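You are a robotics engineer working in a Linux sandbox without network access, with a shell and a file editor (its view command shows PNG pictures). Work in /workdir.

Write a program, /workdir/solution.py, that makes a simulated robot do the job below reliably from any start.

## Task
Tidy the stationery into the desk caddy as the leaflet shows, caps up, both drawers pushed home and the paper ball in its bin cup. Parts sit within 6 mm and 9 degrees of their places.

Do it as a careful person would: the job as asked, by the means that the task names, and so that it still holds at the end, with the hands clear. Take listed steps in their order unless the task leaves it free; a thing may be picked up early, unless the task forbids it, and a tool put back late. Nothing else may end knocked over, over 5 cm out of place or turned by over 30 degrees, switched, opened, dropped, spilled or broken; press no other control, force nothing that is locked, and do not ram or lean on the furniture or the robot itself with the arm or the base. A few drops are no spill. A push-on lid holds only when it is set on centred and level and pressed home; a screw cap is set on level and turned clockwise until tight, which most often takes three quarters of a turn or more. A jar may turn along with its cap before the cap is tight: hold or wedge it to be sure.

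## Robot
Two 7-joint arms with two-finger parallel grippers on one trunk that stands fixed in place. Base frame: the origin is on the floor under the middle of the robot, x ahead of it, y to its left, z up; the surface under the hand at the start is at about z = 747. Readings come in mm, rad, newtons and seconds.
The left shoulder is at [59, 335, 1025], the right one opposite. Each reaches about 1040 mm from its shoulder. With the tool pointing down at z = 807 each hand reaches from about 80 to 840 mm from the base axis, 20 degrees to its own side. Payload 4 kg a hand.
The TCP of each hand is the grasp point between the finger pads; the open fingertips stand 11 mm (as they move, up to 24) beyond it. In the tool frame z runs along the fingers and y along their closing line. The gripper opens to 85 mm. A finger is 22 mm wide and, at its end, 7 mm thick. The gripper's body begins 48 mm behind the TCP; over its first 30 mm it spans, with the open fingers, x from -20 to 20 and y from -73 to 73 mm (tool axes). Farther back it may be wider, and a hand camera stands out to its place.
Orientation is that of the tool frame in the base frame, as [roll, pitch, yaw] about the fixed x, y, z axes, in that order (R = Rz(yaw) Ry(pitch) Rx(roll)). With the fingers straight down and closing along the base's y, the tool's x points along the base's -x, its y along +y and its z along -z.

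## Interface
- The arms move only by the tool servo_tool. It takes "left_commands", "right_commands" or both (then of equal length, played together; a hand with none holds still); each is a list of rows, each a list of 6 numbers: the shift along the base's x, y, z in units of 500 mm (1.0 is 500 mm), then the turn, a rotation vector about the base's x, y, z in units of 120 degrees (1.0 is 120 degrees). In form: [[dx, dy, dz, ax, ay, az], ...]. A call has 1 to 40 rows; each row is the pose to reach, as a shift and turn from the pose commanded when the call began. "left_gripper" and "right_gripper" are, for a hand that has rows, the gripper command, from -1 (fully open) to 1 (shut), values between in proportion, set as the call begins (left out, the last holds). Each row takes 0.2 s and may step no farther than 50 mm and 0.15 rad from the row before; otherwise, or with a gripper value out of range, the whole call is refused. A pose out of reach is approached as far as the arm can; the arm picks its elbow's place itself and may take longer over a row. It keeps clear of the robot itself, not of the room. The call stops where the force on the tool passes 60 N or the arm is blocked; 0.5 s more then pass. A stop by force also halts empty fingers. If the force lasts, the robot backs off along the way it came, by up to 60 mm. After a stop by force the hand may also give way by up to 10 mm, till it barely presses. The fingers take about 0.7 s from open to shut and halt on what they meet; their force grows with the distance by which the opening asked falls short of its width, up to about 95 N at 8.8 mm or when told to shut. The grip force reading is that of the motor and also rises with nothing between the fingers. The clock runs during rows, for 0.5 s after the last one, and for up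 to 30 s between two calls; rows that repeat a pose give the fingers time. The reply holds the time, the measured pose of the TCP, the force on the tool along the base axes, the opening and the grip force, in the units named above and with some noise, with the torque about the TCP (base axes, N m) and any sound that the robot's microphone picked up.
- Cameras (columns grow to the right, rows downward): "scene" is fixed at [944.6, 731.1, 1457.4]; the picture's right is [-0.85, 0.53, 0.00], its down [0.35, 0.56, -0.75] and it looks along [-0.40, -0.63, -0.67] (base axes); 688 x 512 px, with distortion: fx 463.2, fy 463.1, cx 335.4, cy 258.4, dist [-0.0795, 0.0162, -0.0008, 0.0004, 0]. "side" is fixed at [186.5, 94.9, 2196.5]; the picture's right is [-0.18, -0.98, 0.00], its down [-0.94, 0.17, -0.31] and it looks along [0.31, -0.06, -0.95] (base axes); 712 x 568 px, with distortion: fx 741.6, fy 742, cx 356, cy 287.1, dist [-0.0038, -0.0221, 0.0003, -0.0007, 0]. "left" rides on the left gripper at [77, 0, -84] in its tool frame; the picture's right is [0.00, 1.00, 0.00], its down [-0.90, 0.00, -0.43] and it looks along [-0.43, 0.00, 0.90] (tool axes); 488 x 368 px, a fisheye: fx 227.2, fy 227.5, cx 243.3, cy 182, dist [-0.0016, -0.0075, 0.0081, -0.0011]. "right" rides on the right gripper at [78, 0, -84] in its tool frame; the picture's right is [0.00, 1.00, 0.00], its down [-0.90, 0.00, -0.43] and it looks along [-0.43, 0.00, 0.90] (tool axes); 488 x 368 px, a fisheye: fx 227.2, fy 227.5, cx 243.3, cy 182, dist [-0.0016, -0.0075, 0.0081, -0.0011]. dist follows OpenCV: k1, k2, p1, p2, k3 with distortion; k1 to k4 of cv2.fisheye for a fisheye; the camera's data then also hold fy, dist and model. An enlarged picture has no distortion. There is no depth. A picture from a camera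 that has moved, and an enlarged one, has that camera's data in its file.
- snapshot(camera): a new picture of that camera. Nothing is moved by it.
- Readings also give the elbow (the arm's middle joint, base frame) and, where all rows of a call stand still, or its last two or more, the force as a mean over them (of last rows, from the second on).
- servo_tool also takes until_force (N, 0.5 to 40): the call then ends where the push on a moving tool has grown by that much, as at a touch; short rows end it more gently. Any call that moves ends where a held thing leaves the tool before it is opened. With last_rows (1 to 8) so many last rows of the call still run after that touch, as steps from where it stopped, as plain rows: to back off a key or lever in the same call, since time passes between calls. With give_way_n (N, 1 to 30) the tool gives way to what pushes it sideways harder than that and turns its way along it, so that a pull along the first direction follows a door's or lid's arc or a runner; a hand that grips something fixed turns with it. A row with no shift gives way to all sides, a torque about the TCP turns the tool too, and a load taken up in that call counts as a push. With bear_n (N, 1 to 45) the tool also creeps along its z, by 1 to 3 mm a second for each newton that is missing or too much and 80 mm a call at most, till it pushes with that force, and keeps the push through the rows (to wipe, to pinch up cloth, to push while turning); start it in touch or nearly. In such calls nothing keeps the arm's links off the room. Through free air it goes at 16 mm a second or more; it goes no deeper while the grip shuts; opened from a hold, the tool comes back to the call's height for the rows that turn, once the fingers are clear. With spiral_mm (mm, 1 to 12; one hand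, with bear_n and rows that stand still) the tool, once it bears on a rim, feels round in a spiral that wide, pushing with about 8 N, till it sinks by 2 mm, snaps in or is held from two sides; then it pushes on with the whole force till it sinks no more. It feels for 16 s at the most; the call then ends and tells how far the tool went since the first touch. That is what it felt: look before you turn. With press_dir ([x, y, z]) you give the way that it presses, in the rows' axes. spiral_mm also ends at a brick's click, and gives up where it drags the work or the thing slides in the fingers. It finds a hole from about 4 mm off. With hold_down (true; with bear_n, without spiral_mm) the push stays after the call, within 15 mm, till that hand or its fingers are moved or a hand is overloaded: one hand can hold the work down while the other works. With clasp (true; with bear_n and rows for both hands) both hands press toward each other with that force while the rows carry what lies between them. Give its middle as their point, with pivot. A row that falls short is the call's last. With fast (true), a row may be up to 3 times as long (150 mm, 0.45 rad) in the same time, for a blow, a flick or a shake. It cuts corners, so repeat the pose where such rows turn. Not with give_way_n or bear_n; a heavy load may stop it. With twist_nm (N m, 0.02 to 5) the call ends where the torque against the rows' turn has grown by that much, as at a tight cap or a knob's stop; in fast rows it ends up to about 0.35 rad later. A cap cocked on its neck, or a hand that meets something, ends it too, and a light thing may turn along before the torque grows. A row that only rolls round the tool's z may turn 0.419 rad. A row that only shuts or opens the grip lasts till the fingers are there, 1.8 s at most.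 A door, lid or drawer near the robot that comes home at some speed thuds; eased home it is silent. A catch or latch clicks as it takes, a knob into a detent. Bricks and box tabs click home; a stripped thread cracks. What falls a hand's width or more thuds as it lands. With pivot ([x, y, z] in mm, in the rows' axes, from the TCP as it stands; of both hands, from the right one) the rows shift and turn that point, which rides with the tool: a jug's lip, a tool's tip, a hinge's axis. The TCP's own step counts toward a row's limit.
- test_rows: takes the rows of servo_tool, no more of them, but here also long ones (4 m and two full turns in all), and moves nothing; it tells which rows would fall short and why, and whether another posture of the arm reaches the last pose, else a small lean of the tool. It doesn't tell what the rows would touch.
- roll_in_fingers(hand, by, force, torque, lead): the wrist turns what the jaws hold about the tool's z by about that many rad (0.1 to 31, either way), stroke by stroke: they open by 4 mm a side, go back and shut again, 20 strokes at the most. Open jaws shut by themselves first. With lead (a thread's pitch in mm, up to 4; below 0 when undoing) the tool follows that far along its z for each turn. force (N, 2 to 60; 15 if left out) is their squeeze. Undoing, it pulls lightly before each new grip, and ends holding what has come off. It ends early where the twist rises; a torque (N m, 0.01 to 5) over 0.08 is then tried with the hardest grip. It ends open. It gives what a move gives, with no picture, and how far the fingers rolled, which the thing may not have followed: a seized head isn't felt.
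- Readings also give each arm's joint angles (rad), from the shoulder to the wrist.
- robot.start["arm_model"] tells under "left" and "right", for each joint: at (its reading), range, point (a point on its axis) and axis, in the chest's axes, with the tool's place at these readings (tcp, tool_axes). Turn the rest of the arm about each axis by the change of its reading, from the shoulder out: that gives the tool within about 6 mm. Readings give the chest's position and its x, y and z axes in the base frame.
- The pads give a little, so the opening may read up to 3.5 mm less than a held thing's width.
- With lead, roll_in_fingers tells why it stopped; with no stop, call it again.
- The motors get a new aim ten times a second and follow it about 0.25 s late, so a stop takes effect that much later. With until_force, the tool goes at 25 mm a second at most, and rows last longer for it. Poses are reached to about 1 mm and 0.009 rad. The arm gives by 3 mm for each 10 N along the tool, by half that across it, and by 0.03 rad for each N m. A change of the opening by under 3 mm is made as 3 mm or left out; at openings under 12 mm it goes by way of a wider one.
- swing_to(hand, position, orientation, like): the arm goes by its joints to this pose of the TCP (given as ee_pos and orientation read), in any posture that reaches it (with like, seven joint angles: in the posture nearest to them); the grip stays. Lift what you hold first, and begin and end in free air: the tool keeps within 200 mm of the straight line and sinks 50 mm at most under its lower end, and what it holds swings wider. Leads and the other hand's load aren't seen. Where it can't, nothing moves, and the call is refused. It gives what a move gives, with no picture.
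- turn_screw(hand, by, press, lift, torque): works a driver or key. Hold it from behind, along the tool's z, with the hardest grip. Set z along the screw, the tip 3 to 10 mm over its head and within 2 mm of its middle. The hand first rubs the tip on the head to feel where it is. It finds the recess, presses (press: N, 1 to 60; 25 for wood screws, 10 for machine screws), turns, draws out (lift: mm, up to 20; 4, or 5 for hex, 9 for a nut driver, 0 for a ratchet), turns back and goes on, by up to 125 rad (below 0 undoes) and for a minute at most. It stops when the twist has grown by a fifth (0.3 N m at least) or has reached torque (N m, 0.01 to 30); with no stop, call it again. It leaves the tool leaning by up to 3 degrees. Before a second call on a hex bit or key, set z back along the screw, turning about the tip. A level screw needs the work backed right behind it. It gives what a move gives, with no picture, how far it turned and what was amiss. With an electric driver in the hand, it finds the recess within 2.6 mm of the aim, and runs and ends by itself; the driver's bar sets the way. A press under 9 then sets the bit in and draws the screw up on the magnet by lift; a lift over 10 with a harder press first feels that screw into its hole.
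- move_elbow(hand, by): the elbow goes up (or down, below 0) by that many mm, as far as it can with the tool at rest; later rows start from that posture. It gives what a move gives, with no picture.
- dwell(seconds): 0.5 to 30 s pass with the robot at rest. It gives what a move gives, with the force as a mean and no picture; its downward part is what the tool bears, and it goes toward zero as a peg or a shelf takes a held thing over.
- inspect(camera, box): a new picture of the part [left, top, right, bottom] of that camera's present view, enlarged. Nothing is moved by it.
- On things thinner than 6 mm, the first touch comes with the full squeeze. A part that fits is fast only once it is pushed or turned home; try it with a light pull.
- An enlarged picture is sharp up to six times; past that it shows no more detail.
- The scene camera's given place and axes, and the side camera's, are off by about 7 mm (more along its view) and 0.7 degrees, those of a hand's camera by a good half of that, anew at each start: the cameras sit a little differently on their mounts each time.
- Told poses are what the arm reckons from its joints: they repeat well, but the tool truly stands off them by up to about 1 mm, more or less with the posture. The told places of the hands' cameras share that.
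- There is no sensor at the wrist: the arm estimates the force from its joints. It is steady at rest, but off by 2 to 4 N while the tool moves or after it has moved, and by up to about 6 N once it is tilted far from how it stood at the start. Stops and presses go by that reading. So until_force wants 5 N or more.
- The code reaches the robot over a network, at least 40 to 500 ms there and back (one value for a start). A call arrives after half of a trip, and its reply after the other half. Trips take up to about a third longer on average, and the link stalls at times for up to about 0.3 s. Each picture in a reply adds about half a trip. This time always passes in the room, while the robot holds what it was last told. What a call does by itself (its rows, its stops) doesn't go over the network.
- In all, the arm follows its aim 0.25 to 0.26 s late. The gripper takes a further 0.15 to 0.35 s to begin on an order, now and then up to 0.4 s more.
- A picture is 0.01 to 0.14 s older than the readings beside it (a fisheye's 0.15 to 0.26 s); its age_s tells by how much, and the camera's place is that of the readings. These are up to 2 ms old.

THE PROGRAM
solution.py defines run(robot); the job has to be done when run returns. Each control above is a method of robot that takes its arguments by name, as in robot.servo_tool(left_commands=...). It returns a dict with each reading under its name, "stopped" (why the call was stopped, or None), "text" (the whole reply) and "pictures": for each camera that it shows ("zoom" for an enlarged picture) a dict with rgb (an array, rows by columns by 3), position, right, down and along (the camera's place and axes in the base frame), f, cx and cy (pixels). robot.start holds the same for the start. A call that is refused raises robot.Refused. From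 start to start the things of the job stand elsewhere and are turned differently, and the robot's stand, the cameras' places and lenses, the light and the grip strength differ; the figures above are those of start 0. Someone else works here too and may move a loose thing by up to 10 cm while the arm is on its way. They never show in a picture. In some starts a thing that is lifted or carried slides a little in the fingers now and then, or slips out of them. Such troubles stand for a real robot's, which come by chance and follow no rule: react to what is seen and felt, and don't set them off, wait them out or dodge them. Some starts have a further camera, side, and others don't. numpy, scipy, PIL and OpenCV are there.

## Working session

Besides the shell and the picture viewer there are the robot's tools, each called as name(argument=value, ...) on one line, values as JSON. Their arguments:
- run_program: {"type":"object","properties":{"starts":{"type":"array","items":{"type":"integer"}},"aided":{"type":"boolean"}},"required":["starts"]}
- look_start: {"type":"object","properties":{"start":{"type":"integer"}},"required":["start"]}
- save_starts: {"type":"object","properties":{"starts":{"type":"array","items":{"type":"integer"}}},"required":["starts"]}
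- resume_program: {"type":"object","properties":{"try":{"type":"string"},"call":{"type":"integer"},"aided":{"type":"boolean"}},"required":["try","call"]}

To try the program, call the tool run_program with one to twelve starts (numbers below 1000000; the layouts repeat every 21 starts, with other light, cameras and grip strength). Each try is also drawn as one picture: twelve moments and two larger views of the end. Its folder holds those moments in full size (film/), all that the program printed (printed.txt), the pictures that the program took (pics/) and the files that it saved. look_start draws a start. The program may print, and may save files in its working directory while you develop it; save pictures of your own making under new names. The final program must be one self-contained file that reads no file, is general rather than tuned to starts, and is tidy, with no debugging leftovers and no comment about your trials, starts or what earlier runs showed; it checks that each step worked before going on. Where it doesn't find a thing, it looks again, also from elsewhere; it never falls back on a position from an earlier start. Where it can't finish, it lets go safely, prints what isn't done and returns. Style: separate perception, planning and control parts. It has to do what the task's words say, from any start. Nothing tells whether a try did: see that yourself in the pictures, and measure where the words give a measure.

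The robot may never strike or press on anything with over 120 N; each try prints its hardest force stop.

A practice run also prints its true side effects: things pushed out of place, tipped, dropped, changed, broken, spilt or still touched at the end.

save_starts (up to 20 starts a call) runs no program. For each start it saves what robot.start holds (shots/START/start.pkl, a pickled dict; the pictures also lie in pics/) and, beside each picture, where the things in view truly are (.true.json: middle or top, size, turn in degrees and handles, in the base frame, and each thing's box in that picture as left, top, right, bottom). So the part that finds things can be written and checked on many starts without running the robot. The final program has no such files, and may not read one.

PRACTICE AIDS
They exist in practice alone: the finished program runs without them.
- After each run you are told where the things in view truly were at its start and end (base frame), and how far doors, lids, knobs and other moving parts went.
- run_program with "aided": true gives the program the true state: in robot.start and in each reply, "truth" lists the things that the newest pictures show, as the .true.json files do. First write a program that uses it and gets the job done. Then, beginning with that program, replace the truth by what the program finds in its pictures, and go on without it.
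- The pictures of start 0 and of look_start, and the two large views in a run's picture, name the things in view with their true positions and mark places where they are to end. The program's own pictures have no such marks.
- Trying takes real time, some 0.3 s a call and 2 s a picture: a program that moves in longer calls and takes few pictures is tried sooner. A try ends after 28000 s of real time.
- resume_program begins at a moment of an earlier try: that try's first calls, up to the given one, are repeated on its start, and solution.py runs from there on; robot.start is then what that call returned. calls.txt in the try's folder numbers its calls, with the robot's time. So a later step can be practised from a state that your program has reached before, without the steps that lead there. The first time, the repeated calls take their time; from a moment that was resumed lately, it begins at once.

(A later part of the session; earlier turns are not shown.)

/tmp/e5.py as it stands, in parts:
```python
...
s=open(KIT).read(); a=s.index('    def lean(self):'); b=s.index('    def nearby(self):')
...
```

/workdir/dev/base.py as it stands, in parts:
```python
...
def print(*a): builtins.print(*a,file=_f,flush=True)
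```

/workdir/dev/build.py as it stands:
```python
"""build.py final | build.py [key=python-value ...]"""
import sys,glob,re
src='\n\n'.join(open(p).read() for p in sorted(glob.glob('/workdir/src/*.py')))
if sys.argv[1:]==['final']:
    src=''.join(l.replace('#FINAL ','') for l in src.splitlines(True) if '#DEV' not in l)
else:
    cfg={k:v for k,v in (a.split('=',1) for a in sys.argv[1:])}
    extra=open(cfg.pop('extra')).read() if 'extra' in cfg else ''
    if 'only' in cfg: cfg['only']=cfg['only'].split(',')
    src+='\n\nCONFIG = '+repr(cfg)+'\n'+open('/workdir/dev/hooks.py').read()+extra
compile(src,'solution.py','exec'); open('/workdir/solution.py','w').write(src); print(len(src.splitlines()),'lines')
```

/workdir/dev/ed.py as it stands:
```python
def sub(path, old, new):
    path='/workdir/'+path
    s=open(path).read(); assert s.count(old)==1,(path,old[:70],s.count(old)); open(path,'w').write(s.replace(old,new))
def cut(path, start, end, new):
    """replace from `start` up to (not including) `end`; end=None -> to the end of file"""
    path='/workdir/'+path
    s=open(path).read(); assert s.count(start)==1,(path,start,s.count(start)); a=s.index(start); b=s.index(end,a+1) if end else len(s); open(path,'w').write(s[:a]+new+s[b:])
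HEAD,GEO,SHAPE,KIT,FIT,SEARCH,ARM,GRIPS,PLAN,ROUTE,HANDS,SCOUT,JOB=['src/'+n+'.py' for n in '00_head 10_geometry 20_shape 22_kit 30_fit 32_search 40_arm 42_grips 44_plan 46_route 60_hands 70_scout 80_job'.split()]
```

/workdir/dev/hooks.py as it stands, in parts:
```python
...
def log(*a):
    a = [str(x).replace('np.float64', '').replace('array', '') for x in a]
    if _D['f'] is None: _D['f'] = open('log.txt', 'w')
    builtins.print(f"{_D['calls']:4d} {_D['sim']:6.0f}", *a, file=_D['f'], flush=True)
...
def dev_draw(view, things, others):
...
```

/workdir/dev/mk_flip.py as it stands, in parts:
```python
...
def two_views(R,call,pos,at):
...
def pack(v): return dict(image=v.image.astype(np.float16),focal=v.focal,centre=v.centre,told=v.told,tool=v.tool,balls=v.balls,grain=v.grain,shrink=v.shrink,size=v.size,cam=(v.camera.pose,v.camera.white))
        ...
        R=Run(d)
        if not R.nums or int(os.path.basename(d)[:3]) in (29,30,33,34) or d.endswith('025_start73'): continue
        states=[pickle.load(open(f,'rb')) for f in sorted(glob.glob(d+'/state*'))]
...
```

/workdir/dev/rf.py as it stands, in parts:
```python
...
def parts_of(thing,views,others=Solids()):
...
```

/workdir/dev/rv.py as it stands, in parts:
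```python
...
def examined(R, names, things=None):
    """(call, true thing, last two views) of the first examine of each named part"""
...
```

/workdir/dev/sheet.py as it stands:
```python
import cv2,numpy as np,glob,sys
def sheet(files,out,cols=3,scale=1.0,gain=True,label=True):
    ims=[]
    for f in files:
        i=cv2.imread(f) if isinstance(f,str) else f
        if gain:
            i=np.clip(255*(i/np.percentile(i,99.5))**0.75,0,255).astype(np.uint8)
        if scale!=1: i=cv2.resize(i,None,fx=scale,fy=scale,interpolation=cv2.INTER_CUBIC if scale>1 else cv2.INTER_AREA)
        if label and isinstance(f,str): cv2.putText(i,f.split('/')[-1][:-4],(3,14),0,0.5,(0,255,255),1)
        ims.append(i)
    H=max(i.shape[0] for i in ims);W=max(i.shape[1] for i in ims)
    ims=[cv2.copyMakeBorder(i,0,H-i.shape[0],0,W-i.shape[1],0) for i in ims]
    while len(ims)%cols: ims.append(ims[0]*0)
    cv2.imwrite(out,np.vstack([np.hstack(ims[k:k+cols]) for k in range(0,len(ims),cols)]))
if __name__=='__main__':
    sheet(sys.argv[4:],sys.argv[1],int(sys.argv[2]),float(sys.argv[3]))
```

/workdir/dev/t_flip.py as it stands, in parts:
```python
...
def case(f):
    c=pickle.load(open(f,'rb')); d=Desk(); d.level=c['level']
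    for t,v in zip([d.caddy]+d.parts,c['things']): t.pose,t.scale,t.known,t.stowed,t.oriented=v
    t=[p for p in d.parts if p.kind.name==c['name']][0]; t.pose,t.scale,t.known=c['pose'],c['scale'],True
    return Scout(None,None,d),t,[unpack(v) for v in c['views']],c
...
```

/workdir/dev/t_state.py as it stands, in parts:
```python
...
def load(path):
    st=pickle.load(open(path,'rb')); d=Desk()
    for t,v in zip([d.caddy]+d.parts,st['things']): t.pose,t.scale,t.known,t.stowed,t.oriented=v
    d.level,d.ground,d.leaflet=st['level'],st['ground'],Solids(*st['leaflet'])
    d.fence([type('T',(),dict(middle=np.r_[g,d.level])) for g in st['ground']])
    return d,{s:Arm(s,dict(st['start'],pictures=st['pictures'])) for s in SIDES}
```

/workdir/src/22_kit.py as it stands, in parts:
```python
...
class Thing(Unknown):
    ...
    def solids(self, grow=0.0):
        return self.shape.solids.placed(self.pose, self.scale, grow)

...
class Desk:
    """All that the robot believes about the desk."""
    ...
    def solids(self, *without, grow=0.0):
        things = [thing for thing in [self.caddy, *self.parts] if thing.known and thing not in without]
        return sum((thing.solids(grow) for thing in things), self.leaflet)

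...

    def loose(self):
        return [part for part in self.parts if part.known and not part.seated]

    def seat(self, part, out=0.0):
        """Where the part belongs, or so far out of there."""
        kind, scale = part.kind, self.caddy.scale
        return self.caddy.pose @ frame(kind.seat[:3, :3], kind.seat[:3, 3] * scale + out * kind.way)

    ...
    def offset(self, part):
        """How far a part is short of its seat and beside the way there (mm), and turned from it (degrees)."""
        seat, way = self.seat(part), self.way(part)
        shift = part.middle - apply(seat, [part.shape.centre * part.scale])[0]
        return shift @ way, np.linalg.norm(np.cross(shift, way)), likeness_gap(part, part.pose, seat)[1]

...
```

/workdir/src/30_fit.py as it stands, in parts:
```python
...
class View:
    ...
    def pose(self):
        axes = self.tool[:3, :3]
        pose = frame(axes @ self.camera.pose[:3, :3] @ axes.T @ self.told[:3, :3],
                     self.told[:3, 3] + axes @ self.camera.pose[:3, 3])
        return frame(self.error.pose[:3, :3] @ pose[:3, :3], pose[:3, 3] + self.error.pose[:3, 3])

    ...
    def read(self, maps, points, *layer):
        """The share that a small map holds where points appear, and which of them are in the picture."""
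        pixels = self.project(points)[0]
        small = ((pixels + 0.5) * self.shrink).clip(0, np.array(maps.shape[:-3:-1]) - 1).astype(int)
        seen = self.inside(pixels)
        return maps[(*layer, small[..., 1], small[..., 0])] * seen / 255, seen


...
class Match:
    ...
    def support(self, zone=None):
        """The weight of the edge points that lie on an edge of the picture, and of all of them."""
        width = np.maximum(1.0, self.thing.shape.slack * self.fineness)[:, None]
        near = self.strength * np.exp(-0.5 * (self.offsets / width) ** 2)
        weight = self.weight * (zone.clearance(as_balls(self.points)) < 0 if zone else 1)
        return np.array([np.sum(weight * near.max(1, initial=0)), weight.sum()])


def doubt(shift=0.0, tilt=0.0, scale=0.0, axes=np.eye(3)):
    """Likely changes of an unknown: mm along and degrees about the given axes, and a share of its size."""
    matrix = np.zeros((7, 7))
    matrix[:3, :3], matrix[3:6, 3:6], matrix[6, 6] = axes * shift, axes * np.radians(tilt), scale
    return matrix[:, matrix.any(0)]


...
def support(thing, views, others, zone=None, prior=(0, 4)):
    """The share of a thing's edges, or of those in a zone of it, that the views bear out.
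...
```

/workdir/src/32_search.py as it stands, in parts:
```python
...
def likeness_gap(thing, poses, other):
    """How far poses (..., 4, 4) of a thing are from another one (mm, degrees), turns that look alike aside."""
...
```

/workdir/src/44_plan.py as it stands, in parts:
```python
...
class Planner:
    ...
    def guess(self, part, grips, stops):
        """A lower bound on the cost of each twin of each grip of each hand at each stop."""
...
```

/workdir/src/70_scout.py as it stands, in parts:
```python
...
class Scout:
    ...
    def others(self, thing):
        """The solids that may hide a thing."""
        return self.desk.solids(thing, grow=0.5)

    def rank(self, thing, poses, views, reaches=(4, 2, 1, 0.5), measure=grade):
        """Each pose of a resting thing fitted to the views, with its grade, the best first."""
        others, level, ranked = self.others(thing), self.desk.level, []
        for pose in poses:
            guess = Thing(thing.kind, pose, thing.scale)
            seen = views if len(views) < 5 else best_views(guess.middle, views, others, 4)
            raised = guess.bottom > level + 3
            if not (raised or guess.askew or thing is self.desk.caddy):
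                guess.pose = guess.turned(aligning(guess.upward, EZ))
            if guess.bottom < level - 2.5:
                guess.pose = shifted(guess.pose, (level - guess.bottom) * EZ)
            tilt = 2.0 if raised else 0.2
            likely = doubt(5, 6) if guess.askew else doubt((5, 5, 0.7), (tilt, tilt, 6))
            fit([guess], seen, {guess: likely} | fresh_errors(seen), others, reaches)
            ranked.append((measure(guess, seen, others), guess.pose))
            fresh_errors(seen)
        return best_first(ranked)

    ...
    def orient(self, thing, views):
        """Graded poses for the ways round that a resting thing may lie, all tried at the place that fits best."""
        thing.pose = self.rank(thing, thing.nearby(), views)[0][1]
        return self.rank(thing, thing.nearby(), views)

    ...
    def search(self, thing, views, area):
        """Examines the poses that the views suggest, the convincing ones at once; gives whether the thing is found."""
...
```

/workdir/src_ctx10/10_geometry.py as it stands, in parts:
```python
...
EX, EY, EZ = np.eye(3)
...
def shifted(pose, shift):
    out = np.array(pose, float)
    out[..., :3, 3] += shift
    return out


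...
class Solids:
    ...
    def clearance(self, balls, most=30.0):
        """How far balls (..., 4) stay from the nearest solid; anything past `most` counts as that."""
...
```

```bash
cd /workdir && cat src/32_search.py
```

```text
def agreement(thing, poses, shifts, views):
    """Roughly how well the views agree with the thing at each of the poses moved by each of the shifts."""
    shape, scale = thing.shape, thing.scale
    edges = shape.edges[::len(shape.edges) // 130 + 1]
    sums = np.zeros((4, len(poses), len(shifts)))
    for view in views:
        eyes = apply(inverse(poses), [view.eye - shifts.mean(0)]) / scale
        points, weight = outline(edges, eyes)
        order = np.argsort(-weight, 1)[:, :np.count_nonzero(weight, 1).max()]
        points, weight = np.take_along_axis(points, order[..., None], 1), np.take_along_axis(weight, order, 1)
        world = apply(poses, points * scale)
        middle = world + shifts.mean(0)
        ahead = edges[order, 3:6] @ np.swapaxes(poses[:, :3, :3], 1, 2)
        tangent = view.project(middle + ahead)[0] - view.project(middle)[0]
        direction = np.rint(np.arctan2(tangent[..., 0], -tangent[..., 1]) * 8 / np.pi).astype(int) % 8
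        near, seen = view.read(view.edges, world[:, None] + shifts[:, None], direction[:, None])
        sums[:2] += (np.sum(near * weight[:, None], -1),
                     np.sum(seen * weight[:, None], -1) + 0.1 * weight.sum(1)[:, None])
        for colour in set(shape.colours):
            patches = shape.patches[shape.colours == colour]
            patches = patches[::len(patches) // 40 + 1]
            facing = np.sum(patches[:, 3:] * unit(eyes - patches[:, :3]), -1)[:, None] > 0.25
            like, seen = view.read(view.likeness(colour),
                                   apply(poses, patches[:, :3] * scale)[:, None] + shifts[:, None])
            sums[2:] += np.sum(like * facing, -1), np.sum(seen * facing, -1)
    return sums[0] / (sums[1] + 1) * sums[2] / (sums[3] + 1)


def promising(thing, spots, views, others):
    """Which of the spots have the thing's colour and some edges about them in the views that show them."""
    votes, voters = np.zeros((2, len(spots)))
    across = int(np.ptp(thing.shape.solids.bounds(), axis=0).min() * 0.5) + 12
    for view in views:
        like = cv2.blur(cv2.dilate(view.likeness(thing.shape.colour), np.ones((9, 9))), (across, across))
        busy = cv2.blur(view.slopes[0], (across + 16, across + 16))
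        sign, seen = view.read(np.uint8(255) * ((like > 50) & (busy > 0.05)), spots)
        seen[seen] = view.shows(spots[seen], others)
        votes += sign * seen
        voters += seen
    return votes > 0.6 * voters


def sightings(thing, views, others, low, high, level, ups):
    """The likeliest poses, best first, for the thing resting on a level top between two corners."""
    step = 4.0 + thing.radius / 50
    scored = []
    for up in ups:
        upright = abs(up[2]) > 0.9
        count = 1 if upright and thing.kind.turns == ROUND else int(np.clip(1.2 * thing.radius, 36, 90))
        poses = thing.resting(up, np.arange(count) * 2 * np.pi / count)
        height = thing.shape.solids.placed(poses[0], thing.scale).bounds()[1][2]
        lift = EZ * min(0.6 * height, 50)
        spots = grid(np.arange(low[0], high[0], step), np.arange(low[1], high[1], step), [level])
        for shifts in cells(spots[promising(thing, spots + lift, views, others)], 12 * step):
            scores = agreement(thing, poses, shifts, best_views(shifts.mean(0) + lift, views, others))
            scored += peaks(scores, poses, shifts)
    return distinct(thing, best_first(scored))


def haunts(thing, views, others, room, low, high, count):
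    """So many points between two corners round which the views show most of the thing's colour beside edges."""
    spots = grid(*(np.arange(a, b, 6.0) for a, b in zip(low, high)))
    extents = np.sort(np.ptp(thing.shape.solids.bounds(), axis=0))
    signs = []
    for view in views:
        busy = cv2.dilate(cv2.blur(view.slopes[0], (3, 3)), np.ones((9, 9)))
        signs.append(cv2.GaussianBlur(view.likeness(thing.shape.colour) * busy, (0, 0), extents[1:].mean() / 5))
    for hiding, keep in ((False, 40 * count), (True, count)):
        sums, seers = np.zeros((2, len(spots)))
        for view, sign in zip(views, signs):
            shares, seen = view.read(sign, spots)
            seen = view.shows(spots, others) if hiding else seen
            sums += np.log(shares + 0.02) * seen
            seers += seen
        scores = np.where(seers > 1, (sums - 1) / (seers + 0.3), -np.inf)
        if hiding:
            scores[room(thing, spots) < extents[0] / 2 - 6] = -np.inf
        spots = spots[np.argsort(-scores)[:min(keep, np.count_nonzero(scores > -3))]]
    return spots


def tumbles(thing, views, others, room, low, high):
    """The likeliest poses, best first, for the thing lying any way up, where there is room, between two corners."""
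    rng, centre = np.random.default_rng(0), thing.shape.centre * thing.scale
    count = 1 if thing.kind.crumpled else 150 if thing.kind.turns == ROUND else 1200
    spins = (frame(Rotation.random(count, random_state=rng).as_matrix() if count > 1 else [np.eye(3)])
             @ frame(None, -centre))
    spots, scored = haunts(thing, views, others, room, low, high, min(500000 // count, 3000)), []
    for shifts in cells(spots, 48):
        near = best_views(shifts.mean(0), views, others)
        for poses in np.array_split(spins, count // 200 + 1):
            scored += peaks(agreement(thing, poses, shifts, near), poses, shifts)

    def climbed(pose, step):
        middle = apply(pose, [centre])[0]
        turns = Rotation.from_rotvec(rng.normal(0, 1.6 * step / thing.radius, (24, 3)) * (np.arange(24) > 0)[:, None])
        poses = frame(turns.as_matrix()[:count], middle) @ shifted(pose, -middle)
        shifts, seen = step * grid(*[(-1, 0, 1)] * 3), best_views(middle, views, others)
        score, pose = best_first(peaks(agreement(thing, poses, shifts, seen), poses, shifts))[0]
        return score * np.mean(room(thing, thing.skin(pose)) > -2 * step) ** 2, pose

    for step, keep in ((4, 150), (3.5, 80), (3, 40), (2.5, 25), (2, 16), (1.5, 16)):
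        scored = [climbed(pose, step) for pose in distinct(thing, best_first(scored), (8, 15), keep)]
    return distinct(thing, best_first(scored), (8, 15), 10)


def cells(spots, size):
    """The spots in groups that each lie within a cube of that size."""
    keys = spots // size
    return [spots[np.all(keys == key, 1)] for key in np.unique(keys, axis=0)]


def best_first(scored):
    return sorted(scored, key=lambda entry: -entry[0])


def peaks(scores, poses, shifts):
    """Score and pose for the best shift of each pose, and for the best pose at each of the better shifts."""
    pairs = {*enumerate(scores.argmax(1)), *((scores[:, j].argmax(), j) for j in np.argsort(-scores.max(0))[:30])}
    return [(scores[i, j], shifted(poses[i], shifts[j])) for i, j in sorted(pairs)]


def slips(thing, tool, views, play):
    """The likeliest poses, best first, for a held thing that has slid, or turned by up to `play` degrees."""
    spins = frame(turn(EY, np.radians(np.arange(-play, play + 1, 5))))
    poses = tool @ spins @ inverse(tool) @ thing.pose
    shifts = grid(np.arange(-28, 29, 4), [0], np.arange(-28, 29, 4)) @ tool[:3, :3].T
    return distinct(thing, best_first(peaks(agreement(thing, poses, shifts, views), poses, shifts)), (6, 8), 4)


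def shoves(thing, views):
    """The likeliest poses, best first, for a resting thing that has shifted or turned a little."""
    poses = thing.turned(turn(EZ, np.radians(np.arange(-20, 21, 5))))
    shifts = grid(np.arange(-24, 25, 3), np.arange(-24, 25, 3), [0])
    return distinct(thing, best_first(peaks(agreement(thing, poses, shifts, views), poses, shifts)), (6, 8), 3)


def best_views(point, views, others, count=3):
    """The views that show a point nearest to their middle."""
    showing = [view for view in views if view.shows(point[None], others)[0]]
    return sorted(showing, key=lambda view: np.abs(view.project(point)[0] - view.size / 2).max())[:count]


def likeness_gap(thing, poses, other):
    """How far poses (..., 4, 4) of a thing are from another one (mm, degrees), turns that look alike aside."""
    middle = [thing.shape.centre * thing.scale]
    distance = np.linalg.norm(apply(poses, middle) - apply(other, middle), axis=(-2, -1))
    if thing.kind.turns == ROUND:
        cosine = poses[..., :3, 2] @ other[:3, 2]
    else:
        traces = np.einsum("...ij,tij->...t", poses[..., :3, :3], (other @ thing.kind.twins)[:, :3, :3])
        cosine = (traces.max(-1) - 1) / 2
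    return distance, np.degrees(np.arccos(np.clip(cosine, -1, 1)))


def distinct(thing, ranked, apart=(14, 25), count=6):
    """The best of the scored poses that differ from one another by so many mm or degrees."""
    poses, kept = np.array([pose for score, pose in ranked if score >= 0.5 * ranked[0][0]]), []
    while len(poses) and len(kept) < count:
        kept.append(poses[0])
        distances, angles = likeness_gap(thing, poses, poses[0])
        poses = poses[(distances > apart[0]) | (angles > apart[1])]
    return kept


LEAFLET_WIDTH = 435.0


def common_points(views):
    """Points in the room that two neighbouring views both show."""
    sift, points = cv2.SIFT_create(1500, contrastThreshold=0.02), []
    marks = [sift.detectAndCompute(view.image.mean(-1).astype(np.uint8), None) for view in views]
    for (a, (spots_a, codes_a)), (b, (spots_b, codes_b)) in itertools.combinations(zip(views, marks), 2):
        base = b.eye - a.eye
        if not 60 < np.linalg.norm(base) < 260 or min(len(spots_a), len(spots_b)) < 8:
            continue
        pairs = [m for m, n in cv2.BFMatcher().knnMatch(codes_a, codes_b, 2) if m.distance < 0.8 * n.distance]
        first = a.rays(np.reshape([spots_a[m.queryIdx].pt for m in pairs], (-1, 2)))
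        second = b.rays(np.reshape([spots_b[m.trainIdx].pt for m in pairs], (-1, 2)))
        across = np.cross(first, second)
        reach = np.sum(np.cross(base, second) * across, 1) / (np.sum(across ** 2, 1) + 1e-9)
        met = (np.abs(unit(across) @ base) < 6) & (reach > 120) & (reach < 900)
        points += list((a.eye + reach[:, None] * first)[met])
    return np.reshape(points, (-1, 3))


def find_leaflet(views, level):
    """The leaflet's leaning board, with the stand behind it, as a solid."""
    points = common_points(views)
    points = points[(points[:, 2] > level + 15) & (points[:, 2] < level + 330)]
    board, rng = points[:0], np.random.default_rng(0)
    for _ in range(600 if len(points) > 12 else 0):
        a, b, c = points[rng.choice(len(points), 3, replace=False)]
        normal = unit(np.cross(b - a, c - a))
        on = points[np.abs((points - a) @ normal) < 5]
        if 0.2 < abs(normal[2]) < 0.85 and len(on) > len(board):
            board = on
    if len(board) < 25:
        raise Setback("the leaflet isn't to be seen")
    centre = board.mean(0)
    normal = np.linalg.svd(board - centre, full_matrices=False)[2][2]
    normal *= np.sign(normal[2])
    along = unit(np.cross(EZ, normal))
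    up = np.cross(normal, along)
    places = np.sort((board - centre) @ along)
    run = max((places[(places >= first) & (places < first + LEAFLET_WIDTH)] for first in places), key=len)
    margin = max(30, LEAFLET_WIDTH - 15 - np.ptp(run))
    foot, top = (level + np.array([0, 295]) - centre[2]) / up[2]
    slab = block((run[0] - margin, foot - 10, -180), (run[-1] + margin, top, 4))
    return slab.placed(frame(np.c_[along, up, normal], centre))
```

```bash
cd /workdir && cat dev/rf.py; ls flip | sed 's/_[0-9].*//' | sort | uniq -c
```

```text
"""views of a final-build run (no state file): calibrates again offline"""
exec(open('/workdir/dev/rv.py').read())
class Final(Run):
    def __init__(s,d):
        s.d=d; s.n=int(d.split('start')[1]); st=pickle.load(open(f'/workdir/shots/{s.n%21}/start.pkl','rb'))
        s.cams={h:Camera(h) for h in SIDES}; s.arms={h:Arm(h,st) for h in SIDES}
        s.nums=sorted(int(os.path.basename(f).split('_')[0]) for f in glob.glob(d+'/pics/*_zoom.png'))
        from tr import truth
        s.true,s.Z,s.s=true_things(truth(s.n%21)); s.leaflet=Solids()
        if not os.path.exists(d+'/cal.pkl'):
            tiles=s.tiles()
            for c in s.cams.values(): c.white=np.median([v.image[::8,::8] for v in tiles if v.camera is c],(0,1,2))
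            caddy=s.true['caddy']; V=[s.view(n,SIDES[i<4],at=caddy.middle) for i,n in enumerate(s.nums[12:20])]
            for v in V: v.error=Unknown()
            print('cal',fit_mounts(caddy,V,Solids()))
            pickle.dump(({h:(c.pose,c.white) for h,c in s.cams.items()},caddy.pose[2,3],caddy.scale),open(d+'/cal.pkl','wb'))
        cams,s.level,s.scale=pickle.load(open(d+'/cal.pkl','rb'))
        for h,c in s.cams.items(): c.pose,c.white=cams[h]
def scout_of(R):
    d=Desk(); d.level=R.level; return Scout(None,None,d)
def parts_of(thing,views,others=Solids()):
    points=apply(thing.pose,thing.shape.patches[:,:3]*thing.scale); normals=thing.shape.patches[:,3:]@thing.pose[:3,:3].T
    tally={c:np.zeros(2) for c in thing.shape.colours}
    for view in views:
        seen=np.sum(normals*unit(view.eye-points),1)>0.25
        seen[seen]=view.shows((points+0.6*normals)[seen],others+thing.screen(-0.3))
        for c in tally:
            like,_=view.read(view.likeness(c),points[seen&(thing.shape.colours==c)]); tally[c]+=like.sum(),len(like)
    return f'sup {support(thing,views,others):.2f} '+' '.join(f'{c} {t[0]/max(t[1],1):.2f}/{t[1]:.0f}' for c,t in tally.items())
     49 box_desk
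      5 box_fell
     43 box_seat
     44 fluid_desk
     43 fluid_seat
     88 marker_desk
     42 marker_seat
     44 punch_desk
      5 punch_fell
     44 punch_seat
     44 stapler_desk
      4 stapler_fell
     44 stapler_seat
     44 stick_desk
      5 stick_fell
     43 stick_seat
```

```bash
cd /workdir && cat dev/rv.py; grep -a ' examine .*drawer' runs/*/log.txt | awk '{print}' | grep -av 'tilt [0-3]$' | cut -c1-200 | tail -50
```

```text
"""views rebuilt from a run's pics"""
exec(open('/workdir/dev/sv.py').read())
import json,re,os
RUNS=sorted(d for d in glob.glob('/workdir/keep/0*') if glob.glob(d+'/state0*'))
class Run:
    def __init__(s,d):
        s.d=d=glob.glob('/workdir/keep/'+os.path.basename(d)+'*')[0]; s.n=int(d.split('start')[1]); s.st=st=pickle.load(open(sorted(glob.glob(d+'/state*'))[0],'rb'))
        s.cams={h:Camera(h) for h in SIDES}
        for h,c in s.cams.items(): c.pose,c.white=st['cams'][h]
        s.nums=sorted(int(os.path.basename(f).split('_')[0]) for f in glob.glob(d+'/pics/*_zoom.png'))
        s.leaflet=Solids(*st['leaflet']); s.level=st['level']; s.scale=st['things'][0][1]
        s.arms={h:Arm(h,dict(st['start'],pictures=st['pictures'])) for h in SIDES}
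        T=[]
        for f in glob.glob(f'/workdir/shots/{s.n%21}/pics/*.true.json'):
            j=json.load(open(f)); j=j if isinstance(j,list) else j['things']
            T+=[t for t in j if not any(u['name']==t['name'] and u['centre']==t['centre'] for u in T)]
        s.true,s.Z,s.s=true_things(T)
    def pic(s,n):
        p=json.load(open(f'{s.d}/pics/{n:03d}_zoom.json')); p['rgb']=cv2.imread(f'{s.d}/pics/{n:03d}_zoom.png')[:,:,::-1].copy(); return p
    def view(s,n,side=None,dist=500,at=None):
        p=s.pic(n); side=side or ('left' if p['position'][1]>0 else 'right'); tool=camera_pose(p)@inverse(s.arms[side].camera)
        if at is not None: dist=np.linalg.norm(np.subtract(p['position'],at))
        return View(p,tool,s.cams[side],carried(tool,hand_balls(85.0)),dist)
    def tiles(s): return [s.view(n,SIDES[i>=6]) for i,n in enumerate(s.nums[:12])]
    def num(s,call):
        """picture number of the inspect at (about) that call of log.txt"""
        ins=[int(l.split()[0]) for l in open(s.d+'/calls.txt') if 'inspect' in l]
        sim=[float(l.split()[1]) for l in open(s.d+'/calls.txt') if 'inspect' in l]
        t=[float(l.split()[1]) for l in open(s.d+'/log.txt') if l[:4].strip()==str(call)][0]
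        k=min(range(len(ins)),key=lambda i:max(abs(sim[i]-t-0.5)-1,0)+0.3*abs(ins[i]-call)); return s.nums[k]
def examined(R, names, things=None):
    """(call, true thing, last two views) of the first examine of each named part"""
    pos={}; done=set()
    for l in open(R.d+'/log.txt'):
        m=re.search(r'swing (\w) \[(.*?)\]',l) or re.search(r'line  (\w) \d+ \[.*?\] \[(.*?)\]',l)
        if m: pos[m[1]]=np.array(m[2].split(),float)
        m=re.match(r' *(\d+) +\d+ examine (.*?) (True|False)',l)
        if not m or m[2] in done or m[2] not in R.true or not any(n in m[2] for n in names): continue
        done.add(m[2]); t=R.true[m[2]]; k=R.nums.index(R.num(int(m[1]))); views=[]
        for n in R.nums[k-1:k+1]:
            c=[R.view(n,s,at=t.middle) for s in SIDES]; p=np.array(R.pic(n)['position'])
            dd=[abs(np.linalg.norm(pos[s[0]]-p)-114) for s in SIDES]
            views.append(c[int(np.argmin(dd))] if min(dd)<4 else c)
        if isinstance(views[1],list): continue
        if isinstance(views[0],list): views[0]=views[0][SIDES.index(views[1].camera.side)]
        for v in views: v.error=Unknown()
        yield int(m[1]),t,views
runs/036_start109/log.txt: 119    244 examine black drawer False [(0.73), (0.48), (0.48), (0.34), (0.25), (0.23)] 0 
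runs/036_start109/log.txt: 141    280 examine grey drawer False [(0.75), (0.47), (0.47), (0.32), (0.28), (0.25)] 0 
runs/036_start109/log.txt: 153    298 examine grey drawer True [(0.18)] 0 
runs/036_start109/log.txt: 171    358 examine grey drawer False [(0.76), (0.48), (0.48), (0.48), (0.47), (0.45)] 0 
runs/036_start109/log.txt: 259    493 examine black drawer True [(0.76)] 0 
runs/036_start111/log.txt: 121    240 examine grey drawer False [(0.7), (0.46), (0.46), (0.36), (0.3), (0.25)] 0 
runs/036_start111/log.txt: 201    330 examine black drawer False [(0.87), (0.52), (0.52), (0.52), (0.3), (0.27)] 0 
runs/036_start112/log.txt: 122    244 examine grey drawer False [(0.85), (0.54), (0.42), (0.42), (0.32), (0.31)] 0 
runs/036_start112/log.txt: 214    365 examine black drawer False [(0.91), (0.53), (0.45), (0.39), (0.33), (0.25)] 0 
runs/036_start113/log.txt: 121    264 examine grey drawer False [(0.83), (0.58), (0.58), (0.58), (0.31), (0.31)] 0 
runs/036_start113/log.txt: 262    525 examine black drawer False [(0.75), (0.44), (0.44), (0.38), (0.27), (0.23)] 0 
runs/036_start114/log.txt: 132    265 examine grey drawer False [(0.79), (0.55), (0.55), (0.46), (0.34), (0.33)] 0 
runs/036_start114/log.txt: 254    445 examine black drawer False [(0.76), (0.49), (0.49), (0.41), (0.31), (0.3)] 0 
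runs/036_start116/log.txt: 156    314 examine grey drawer False [(0.71), (0.5), (0.5), (0.47), (0.33), (0.3)] 0 
runs/036_start116/log.txt: 177    341 examine black drawer False [(0.74), (0.44), (0.44), (0.44), (0.26), (0.21)] 0 
runs/036_start116/log.txt: 287    515 examine black drawer True [(0.77)] 0 
runs/038_start120/log.txt: 181    375 examine grey drawer False [(0.69), (0.49), (0.49), (0.49), (0.49), (0.48)] 90 | err [ 0.64  0.35 -0.65] dyaw -73 tilt 90
runs/038_start120/log.txt: 185    380 examine grey drawer True [(0.76)] 90 | err [ 0.09  0.11 -0.79] dyaw -113 tilt 90
runs/038_start120/log.txt: 384    727 examine black drawer False [(0.78), (0.55), (0.55), (0.51), (0.51), (0.48)] 90 | err [-0.16  0.32 -0.36] dyaw -155 tilt 90
runs/038_start120/log.txt: 386    727 examine black drawer True [(0.78)] 90 | err [-0.14  0.32 -0.46] dyaw -151 tilt 90
runs/038_start122/log.txt: 165    363 examine grey drawer False [(0.69), (0.5), (0.46), (0.46), (0.45), (0.44)] 90 | err [-0.44  0.1   0.26] dyaw -82 tilt 90
runs/038_start122/log.txt: 167    363 examine grey drawer True [(0.74)] 90 | err [-0.46  0.13  0.23] dyaw -79 tilt 90
runs/038_start122/log.txt: 397    794 examine black drawer False [(0.78), (0.49), (0.49), (0.48), (0.48), (0.42)] 90 | err [ 0.34 -0.45 -0.05] dyaw -120 tilt 90
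runs/038_start122/log.txt: 399    794 examine black drawer True [(0.74)] 90 | err [ 0.34 -0.46 -0.02] dyaw -71 tilt 90
runs/038_start123/log.txt: 339    703 examine black drawer False [(0.77), (0.68), (0.68), (0.68), (0.58), (0.57)] 90 | err [-0.43 -0.71 -0.07] dyaw -58 tilt 90
runs/038_start123/log.txt: 341    703 examine black drawer True [(0.78)] 90 | err [-0.46 -0.7   0.03] dyaw -68 tilt 90
runs/048_start178/log.txt: 371    757 examine black drawer False [(0.72), (0.7), (0.62), (0.58), (0.5), (0.49)] 4 | err [0.14 0.03 1.34] dyaw 0 tilt 4
runs/048_start178/log.txt: 375    767 examine black drawer False [(0.68), (0.55), (0.46), (0.44), (0.44), (0.43)] 4 | err [ 0.05 -0.11  1.07] dyaw 0 tilt 4
runs/048_start178/log.txt: 377    767 examine black drawer True [(0.59)] 4 | err [-0.32 -0.26  0.97] dyaw 0 tilt 4
runs/048_start184/log.txt: 443    819 examine black drawer False [(0.42), (0.4), (0.4), (0.32), (0.3), (0.3)] 180 | err [-0.87  0.21 -0.62] dyaw 179 tilt 4
runs/048_start184/log.txt: 447    827 examine black drawer False [(0.41), (0.36), (0.35), (0.28), (0.27), (0.27)] 180 | err [-0.65  0.44 -0.43] dyaw 180 tilt 4
runs/048_start184/log.txt: 450    833 examine black drawer False [(0.41), (0.37), (0.37), (0.3), (0.29), (0.29)] 179 | err [-0.43  0.68 -0.25] dyaw -180 tilt 4
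runs/048_start184/log.txt: 454    866 examine black drawer False [(0.68), (0.52), (0.52), (0.52), (0.45), (0.45)] 4 | err [-0.91  0.04 -0.24] dyaw -0 tilt 4
runs/048_start184/log.txt: 456    866 examine black drawer True [(0.68)] 4 | err [-0.88  0.   -0.23] dyaw -0 tilt 4
runs/048_start185/log.txt: 284    664 examine grey drawer False [(0.46), (0.38), (0.38), (0.35), (0.35), (0.34)] 180 | err [-1.67  0.1   1.58] dyaw -179 tilt 4
runs/048_start185/log.txt: 286    664 examine grey drawer True [(0.5)] 180 | err [-1.53 -0.08  1.89] dyaw -180 tilt 4
```

```bash
cd /workdir && cp -r src src_ctx12 && cat > dev/mk_lip.py <<'EOF'
"""views of drawers on the desk and propped on the bay's lip"""
src=open('/workdir/dev/mk_flip.py').read()
exec(src[:src.index("NAMES_=")])
out=[]
for d in RUNS:
    try:
        R=Run(d)
        if not R.nums or int(os.path.basename(d)[:3]) in (29,30,33,34,46) or d.endswith('025_start73'): continue
        states=[pickle.load(open(f,'rb')) for f in sorted(glob.glob(d+'/state*'))]
        for call,t,views in examined(R,['drawer']):
            st=([s for s in states if s['calls']<=call] or states[:1])[-1]
            out.append(dict(run=os.path.basename(d),call=call,where='desk',name=t.kind.name,pose=t.pose,scale=R.scale,level=R.level,things=st['things'],views=[pack(v) for v in views]))
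        pos={}
        for l in open(d+'/log.txt',errors='replace'):
            m=re.search(r'swing (\w) \[(.*?)\]',l) or re.search(r'line  (\w) \d+ \[.*?\] \[(.*?)\]',l)
            if m: pos[m[1]]=np.array(m[2].split(),float)
            m=re.match(r' *(\d+) +\d+ examine (\w+ drawer) False.*tilt [2-9]$',l.rstrip())
            if m:
                call=int(m[1]); st=[s for s in states if s['calls']>=call][0]
                D=Desk()
                for t,v in zip([D.caddy]+D.parts,st['things']): t.pose,t.scale,t.known,t.stowed,t.oriented=v
                t=[p for p in D.parts if p.kind.name==m[2]][0]; t.pose=shifted(D.seat(t,87*t.scale),-6*t.scale*EZ)
                views=two_views(R,call,pos,t.middle)
                if views: out.append(dict(run=os.path.basename(d),call=call,where='lip',name=m[2],pose=t.pose,scale=R.scale,level=R.level,things=st['things'],views=[pack(v) for v in views]))
    except Exception as e: print(d,repr(e))
for c in out: pickle.dump(c,open(f"/workdir/flip/drawer_{c['where']}_{c['run']}_{c['call']}.pkl",'wb'))
from collections import Counter; print(Counter((c['name'],c['where']) for c in out))
EOF
python3 dev/build.py >/dev/null; time OMP_NUM_THREADS=1 python3 dev/mk_lip.py 2>&1 | tail -5; time OMP_NUM_THREADS=1 python3 dev/t_flip.py drawer_desk drawer_lip; ls flip | grep lip_
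```

```text
Counter({('black drawer', 'desk'): 57, ('grey drawer', 'desk'): 53, ('black drawer', 'lip'): 6, ('grey drawer', 'lip'): 2})
drawer_desk 110 margin pct [-0.06  0.11  0.19  0.26] grade [0.   0.7  0.81 0.87]
    0.15 [0.16 0.21 0.15] drawer_desk_031_start89_109.pkl sup 0.72 dark 0.01/27
    0.16 [0.1  0.17 0.17] drawer_desk_035_start110_113.pkl sup 0.70 grey 0.01/20
    0.01 [0.01 0.01 0.01] drawer_desk_024_start68_254.pkl sup 0.05 dark 0.00/83
    0.0 [0. 0. 0.] drawer_desk_024_start68_138.pkl sup 0.00 grey 0.00/0
drawer_lip 8 margin pct [-0.15 -0.15 -0.06  0.04] grade [0.2  0.22 0.29 0.44]
    0.24 [0.27 0.38 0.27] drawer_lip_048_start184_443.pkl sup 0.22 dark 0.84/186
    0.26 [0.29 0.41 0.28] drawer_lip_048_start184_454.pkl sup 0.29 dark 0.95/142
    0.37 [0.32 0.49 0.31] drawer_lip_048_start178_375.pkl sup 0.44 dark 0.88/146
    0.31 [0.29 0.41 0.28] drawer_lip_048_start184_447.pkl sup 0.32 dark 0.95/145
drawer_lip_048_start178_371.pkl
drawer_lip_048_start178_375.pkl
drawer_lip_048_start184_320.pkl
drawer_lip_048_start184_443.pkl
drawer_lip_048_start184_447.pkl
drawer_lip_048_start184_450.pkl
drawer_lip_048_start184_454.pkl
drawer_lip_048_start185_284.pkl
real	0m13.985s
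user	0m12.183s
sys	0m0.712s

real	0m38.714s
user	0m38.288s
sys	0m0.182s
```

```bash
cd /workdir && cat > /tmp/e1.py <<'EOF'
exec(open('/workdir/dev/ed.py').read())
sub(KIT,'''    def loose(self):
''','''    def props(self, thing, pose):
        """Whether a part at a pose is off the desk's top, or near enough to another thing to lean on it."""
        skin = thing.skin(pose)
        leaning = skin[:, 2].min() > self.level + 3 or self.solids(thing).clearance(skin).min() < 2
        return leaning and thing is not self.caddy

    def loose(self):
''')
sub(SCOUT,'''            raised = guess.bottom > level + 3
            if not (raised or guess.askew or thing is self.desk.caddy):
''','''            propped = self.desk.props(thing, pose)
            if not (propped or guess.askew or thing is self.desk.caddy):
''')
sub(SCOUT,'''            tilt = 2.0 if raised else 0.2
            likely = doubt(5, 6) if guess.askew else doubt((5, 5, 0.7), (tilt, tilt, 6))
''','''            lift, tilt = (1.5, 2.0) if propped else (0.7, 0.2)
            likely = doubt(5, 6) if guess.askew else doubt((5, 5, lift), (tilt, tilt, 6))
''')
EOF
python3 /tmp/e1.py; grep -n "skin" src/20_shape.py; sed -n '/def skin/,/^$/p' src/20_shape.py; python3 dev/build.py > /dev/null
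cat > dev/t_lip.py <<'EOF'
import sys; pats=sys.argv[1:]; sys.argv=sys.argv[:1]
exec(open('/workdir/dev/t_flip.py').read())
for f in sorted(glob.glob('/workdir/flip/'+pats[0]+'*')):
    for dz in (0,2.5,6):
        S,t,V,c=case(f); t.strayed=True; t.stowed=None; t.pose=shifted(t.pose,dz*EZ)
        r=S.orient(t,V); best,t.pose=r[0]
        riv=[s for s,p in r if likeness_gap(t,p,t.pose)[1]>90]
        print(os.path.basename(f),dz,round(best,2),np.round(riv[:2],2),np.degrees(np.arccos(t.pose[2,2].clip(-1,1))).round(1),np.round(S.desk.offset(t),1),parts_of(t,V,S.others(t)))
EOF
OMP_NUM_THREADS=1 python3 dev/t_lip.py drawer_lip
```

```text
41:    def skin(self):
    def skin(self):
        """Points spread over the bulk, to tell what the thing would touch."""
        low, high = self.bulk.bounds()
        points = grid(*(np.linspace(a, b, 2 * int((b - a) / 22) + 3) for a, b in zip(low, high)))
        return points[np.abs(self.bulk.clearance(as_balls(points)) + 1) < 3]

drawer_lip_048_start178_371.pkl 0 0.7 [0.7  0.59] 4.2 [92.5  3.   4.3] sup 0.61 dark 0.97/105
drawer_lip_048_start178_371.pkl 2.5 0.7 [0.7  0.62] 4.2 [92.5  3.   4.3] sup 0.61 dark 0.97/105
drawer_lip_048_start178_371.pkl 6 0.7 [0.7 0.6] 4.2 [92.5  3.   4.3] sup 0.61 dark 0.97/105
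drawer_lip_048_start178_375.pkl 0 0.64 [0.54 0.44] 3.8 [93.1  3.3  3.8] sup 0.49 dark 0.87/132
drawer_lip_048_start178_375.pkl 2.5 0.64 [0.54 0.44] 3.8 [93.2  3.3  3.8] sup 0.48 dark 0.87/132
drawer_lip_048_start178_375.pkl 6 0.68 [0.54 0.47] 3.8 [92.7  3.1  3.9] sup 0.51 dark 0.88/132
drawer_lip_048_start184_320.pkl 0 0.29 [0.28 0.27] 1.7 [ 59.6   0.1 179.9] sup 0.41 grey 0.95/128
drawer_lip_048_start184_320.pkl 2.5 0.29 [0.28 0.26] 1.8 [ 59.3   0.1 180. ] sup 0.42 grey 0.95/128
drawer_lip_048_start184_320.pkl 6 0.32 [0.3  0.28] 1.7 [56.2  0.1  1.8] sup 0.39 grey 0.95/125
drawer_lip_048_start184_443.pkl 0 0.56 [0.45 0.44] 3.7 [92.2  2.8  3.8] sup 0.55 dark 0.85/197
drawer_lip_048_start184_443.pkl 2.5 0.56 [0.45 0.44] 3.7 [92.2  2.8  3.8] sup 0.55 dark 0.85/197
drawer_lip_048_start184_443.pkl 6 0.56 [0.45 0.45] 3.7 [92.2  2.8  3.8] sup 0.55 dark 0.85/197
drawer_lip_048_start184_447.pkl 0 0.58 [0.42 0.41] 3.4 [92.3  3.5  3.5] sup 0.46 dark 0.93/150
drawer_lip_048_start184_447.pkl 2.5 0.58 [0.42 0.41] 3.4 [92.3  3.5  3.5] sup 0.47 dark 0.93/150
drawer_lip_048_start184_447.pkl 6 0.58 [0.42 0.41] 3.4 [92.3  3.5  3.5] sup 0.47 dark 0.93/150
drawer_lip_048_start184_450.pkl 0 0.62 [0.62 0.61] 176.2 [ 92.4   8.7 179. ] sup 0.69 dark 0.95/236
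drawer_lip_048_start184_450.pkl 2.5 0.62 [0.62 0.61] 176.2 [ 92.4   8.7 179. ] sup 0.69 dark 0.95/236
drawer_lip_048_start184_450.pkl 6 0.62 [0.62 0.61] 176.2 [ 92.4   8.7 179. ] sup 0.69 dark 0.95/236
drawer_lip_048_start184_454.pkl 0 0.57 [0.4 0.4] 3.5 [92.4  3.6  3.6] sup 0.48 dark 0.94/150
drawer_lip_048_start184_454.pkl 2.5 0.57 [0.4 0.4] 3.5 [92.4  3.6  3.6] sup 0.48 dark 0.94/150
drawer_lip_048_start184_454.pkl 6 0.57 [0.4 0.4] 3.5 [92.4  3.6  3.6] sup 0.48 dark 0.94/150
drawer_lip_048_start185_284.pkl 0 0.71 [0.49 0.47] 4.0 [96.6  5.5  4.7] sup 0.59 grey 0.94/168
drawer_lip_048_start185_284.pkl 2.5 0.71 [0.49 0.47] 4.0 [96.6  5.5  4.7] sup 0.60 grey 0.94/168
drawer_lip_048_start185_284.pkl 6 0.71 [0.5  0.47] 4.0 [96.6  5.4  4.6] sup 0.61 grey 0.94/168
```

```bash
cd /workdir && cat dev/sv.py | head -40; grep -n "def dev_show" -A25 dev/*.py | head -50
```

```text
exec(open('/workdir/dev/lib.py').read())
from sheet import sheet
SURVEYS=sorted(glob.glob('/workdir/runs/01[01]_start*/views.pkl'))
KINDS={k.name:k for st in leaflet_steps() for k in st}; KINDS['caddy']=Kind('caddy',caddy_shape())
def survey_truth(V):
    seen=[]
    for v in V:
        for t in v['truth'] or []:
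            if not any(u['name']==t['name'] and u['centre']==t['centre'] for u in seen): seen.append(t)
    return seen
NAMES={'desk caddy':'caddy','pocket punch':'punch','pocket stapler':'stapler','sticky tape':'tape'}
def true_things(T):
    c=[t for t in T if t['name']=='desk caddy'][0]; s=c['size'][0]/263.5
    Z=np.mean([t['foot_top_z'][0] for t in T if t['name'] in('pocket punch','pocket stapler','memo block','staple box')]); out={}
    dr=sorted([t for t in T if t['name']=='clip drawer'],key=lambda t:t['centre'][1])
    mk=sorted([t for t in T if t['name']=='board marker'],key=lambda t:t['yaw'])
    for t in T:
        if 'leaflet' in t['name'] or 'flap' in t['name']: continue
        n=NAMES.get(t['name'],t['name']); R=turn(EZ,np.radians(t['yaw'])); p=np.r_[t['centre'][:2],Z]
        if n=='clip drawer': n='black drawer' if t is dr[0] else 'grey drawer'
        if n=='caddy': p=p-R[:,0]*42*s+[0,0,t['centre'][2]-48.2*s-Z]
        if n=='board marker':
            n='green marker' if t is mk[0] else 'orange marker'; R=R@turn(EX,-np.pi/2); p=p+EZ*8.3*s-R[:,2]*63.4*s
        out[n]=Thing(KINDS[n],frame(R,p),s)
    return out,Z,s

def load(f):
    V=pickle.load(open(f,'rb')); T=survey_truth(V); th,Z,s=true_things(T)
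    cams={h:Camera(h) for h in('left','right')}
    for v in V: v['v']=View(v['pic'],v['tool'][v['hand']],cams[v['hand']],NOBALLS,500)
    tiles=[v['v'] for v in V if v['tag']=='tile']
    for h,c in cams.items(): c.white=np.median(np.concatenate([v.image[::8,::8].reshape(-1,3) for v in tiles if v.camera is c]),0)
    L=[t for t in T if 'leaflet' in t['name']][0]
    return V,th,Z,s,cams,tiles,L
dev/hooks.py:51:def dev_show(tag, things, views, others):
dev/hooks.py-52-    ims = [dev_draw(v, things, others) for v in views]
dev/hooks.py-53-    while len(ims) > 4 and len(ims) % 4: ims.append(0 * ims[0])
dev/hooks.py-54-    cv2.imwrite(f"v{_D['calls']:04d}_{tag}.jpg", np.vstack([np.hstack(ims[i:i + 4]) for i in range(0, len(ims), 4)]), [cv2.IMWRITE_JPEG_QUALITY, 88])
dev/hooks.py-55-def dev_search(scout, thing, views, area):
dev/hooks.py-56-    if not CONFIG.get('save'): return
dev/hooks.py-57-    d = scout.desk
dev/hooks.py-58-    pickle.dump(dict(name=thing.kind.name, area=area, truth=_D.get('now'), level=d.level, leaflet=(d.leaflet.poses, d.leaflet.halves, d.leaflet.rounds),
dev/hooks.py-59-        things=[(t.pose, t.scale, t.known, t.stowed, t.oriented) for t in [d.caddy] + d.parts],
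dev/hooks.py-60-        views=[dict(image=v.image.astype(np.float16), focal=v.focal, centre=v.centre, told=v.told, tool=v.tool, balls=v.balls, grain=v.grain, shrink=v.shrink, size=v.size, cam=(v.camera.pose, v.camera.white)) for v in views]), open(f"search{_D['calls']:04d}.pkl", 'wb'))
dev/hooks.py-61-def dev_skip(part): return part.kind.name not in CONFIG.get('only', [part.kind.name])
dev/hooks.py-62-def dev_checkpoint(job, part):
dev/hooks.py-63-    d = job.desk
dev/hooks.py-64-    st = dict(things=[(t.pose, t.scale, t.known, t.stowed, t.oriented) for t in [d.caddy] + d.parts], level=d.level, ground=d.ground, calls=_D['calls'],
dev/hooks.py-65-              leaflet=(d.leaflet.poses, d.leaflet.halves, d.leaflet.rounds), cams={s: (c.pose, c.white) for s, c in job.hands.cameras.items()},
dev/hooks.py-66-              pictures={s: {k: (v if k != 'rgb' else v[:, :, :1] * 0) for k, v in job.hands.lenses[s].items()} for s in SIDES},
dev/hooks.py-67-              start={k: v for k, v in _D['start'].items() if k not in ('pictures', 'text', 'truth')})
dev/hooks.py-68-    pickle.dump(st, open(f"state{_D['calls']:04d}.pkl", 'wb')); log('CHECKPOINT', part.kind.name, f"rt {time.time() - _D['t0']:.0f} cpu {time.process_time():.0f}")
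dev/hooks.py-69-def dev_resume(job):
dev/hooks.py-70-    st = _D.get('state')
dev/hooks.py-71-    if not st: return False
dev/hooks.py-72-    d = job.desk
dev/hooks.py-73-    for t, v in zip([d.caddy] + d.parts, st['things']): t.pose, t.scale, t.known, t.stowed, t.oriented = v
dev/hooks.py-74-    d.level, d.ground, d.leaflet = st['level'], st['ground'], Solids(*st['leaflet']); d.fence([type('T', (), dict(middle=np.r_[g, d.level])) for g in st['ground']])
dev/hooks.py-75-    for s, c in job.hands.cameras.items(): c.pose, c.white = st['cams'][s]
dev/hooks.py-76-    job.hands.reading = _D['reading']; job.hands.aims = {s: job.hands.pose(s) for s in SIDES}; _D['calls'] = st['calls']
--
dev/t_knob.py:2:exec(open('/workdir/dev/hooks.py').read().split('def dev_draw')[1].split('def dev_show')[0].join(['def dev_draw','']))
dev/t_knob.py-3-rows={}; ims=[]
dev/t_knob.py-4-for d in RUNS:
dev/t_knob.py-5-    if d.split('/')[-1][:3] in('029','030'): continue
dev/t_knob.py-6-    R=Run(d)
dev/t_knob.py-7-    for call,t,views in examined(R,['drawer']):
dev/t_knob.py-8-        row=[]
dev/t_knob.py-9-        for flip in (0,1):
dev/t_knob.py-10-            p=frame(turn(EZ,np.pi),t.middle*(2,2,0))@t.pose if flip else t.pose
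dev/t_knob.py-11-            g=Thing(t.kind,p,t.scale); fit([g],views,{g:doubt((5,5,.7),(.2,.2,6))}|fresh_errors(views),Solids())
dev/t_knob.py-12-            row+=[support(g,views,Solids()),support(g,views,Solids(),g.shape.telltale),grade(g,views,Solids())]
dev/t_knob.py-13-            if not flip and len(ims)<8 and row[0]>.4 and 'grey' in t.kind.name: ims+=[dev_draw(v,[g],Solids()) for v in views]
dev/t_knob.py-14-        if row[0]>.4: rows.setdefault(t.kind.name,[]).append(row+[row[2]-row[5]])
dev/t_knob.py-15-for k,v in rows.items():
dev/t_knob.py-16-    print(k,len(v)); print(np.percentile(v,[0,10,50,90,100],axis=0).T.round(2))
dev/t_knob.py-17-cv2.imwrite('/workdir/my/a.png',cv2.resize(np.vstack([np.hstack(ims[:4]),np.hstack(ims[4:8])]),None,fx=.9,fy=.9))
```

```bash
cd /workdir && cat > dev/t_lip2.py <<'EOF'
import sys; pats=sys.argv[1:]; sys.argv=sys.argv[:1]
exec(open('/workdir/dev/t_flip.py').read())
exec(open('/workdir/dev/hooks.py').read().split('def dev_draw')[1].split('def dev_show')[0].join(['def dev_draw','']))
rows=[]
for p in pats:
    S,t,V,c=case(glob.glob('/workdir/flip/drawer_lip*'+p+'*')[0]); t.strayed=True; t.stowed=None
    r=S.orient(t,V); ims=[]
    for up in (1,-1):
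        s,t.pose=[e for e in r if e[1][2,2]*up>0][0]
        print(p,up,round(s,2),parts_of(t,V,S.others(t)),round(support(t,V,S.others(t),t.shape.telltale),2))
        ims+=[dev_draw(v,[t],S.others(t)) for v in V]
    rows.append(np.hstack(ims))
cv2.imwrite('/workdir/my/a.png',np.vstack(rows))
EOF
OMP_NUM_THREADS=1 python3 dev/t_lip2.py 178_371 184_450
```

```text
178_371 1 0.7 sup 0.61 dark 0.97/105 0.62
178_371 -1 0.7 sup 0.61 dark 0.95/165 0.51
184_450 1 0.62 sup 0.58 dark 0.93/104 0.82
184_450 -1 0.62 sup 0.69 dark 0.95/236 0.43
```

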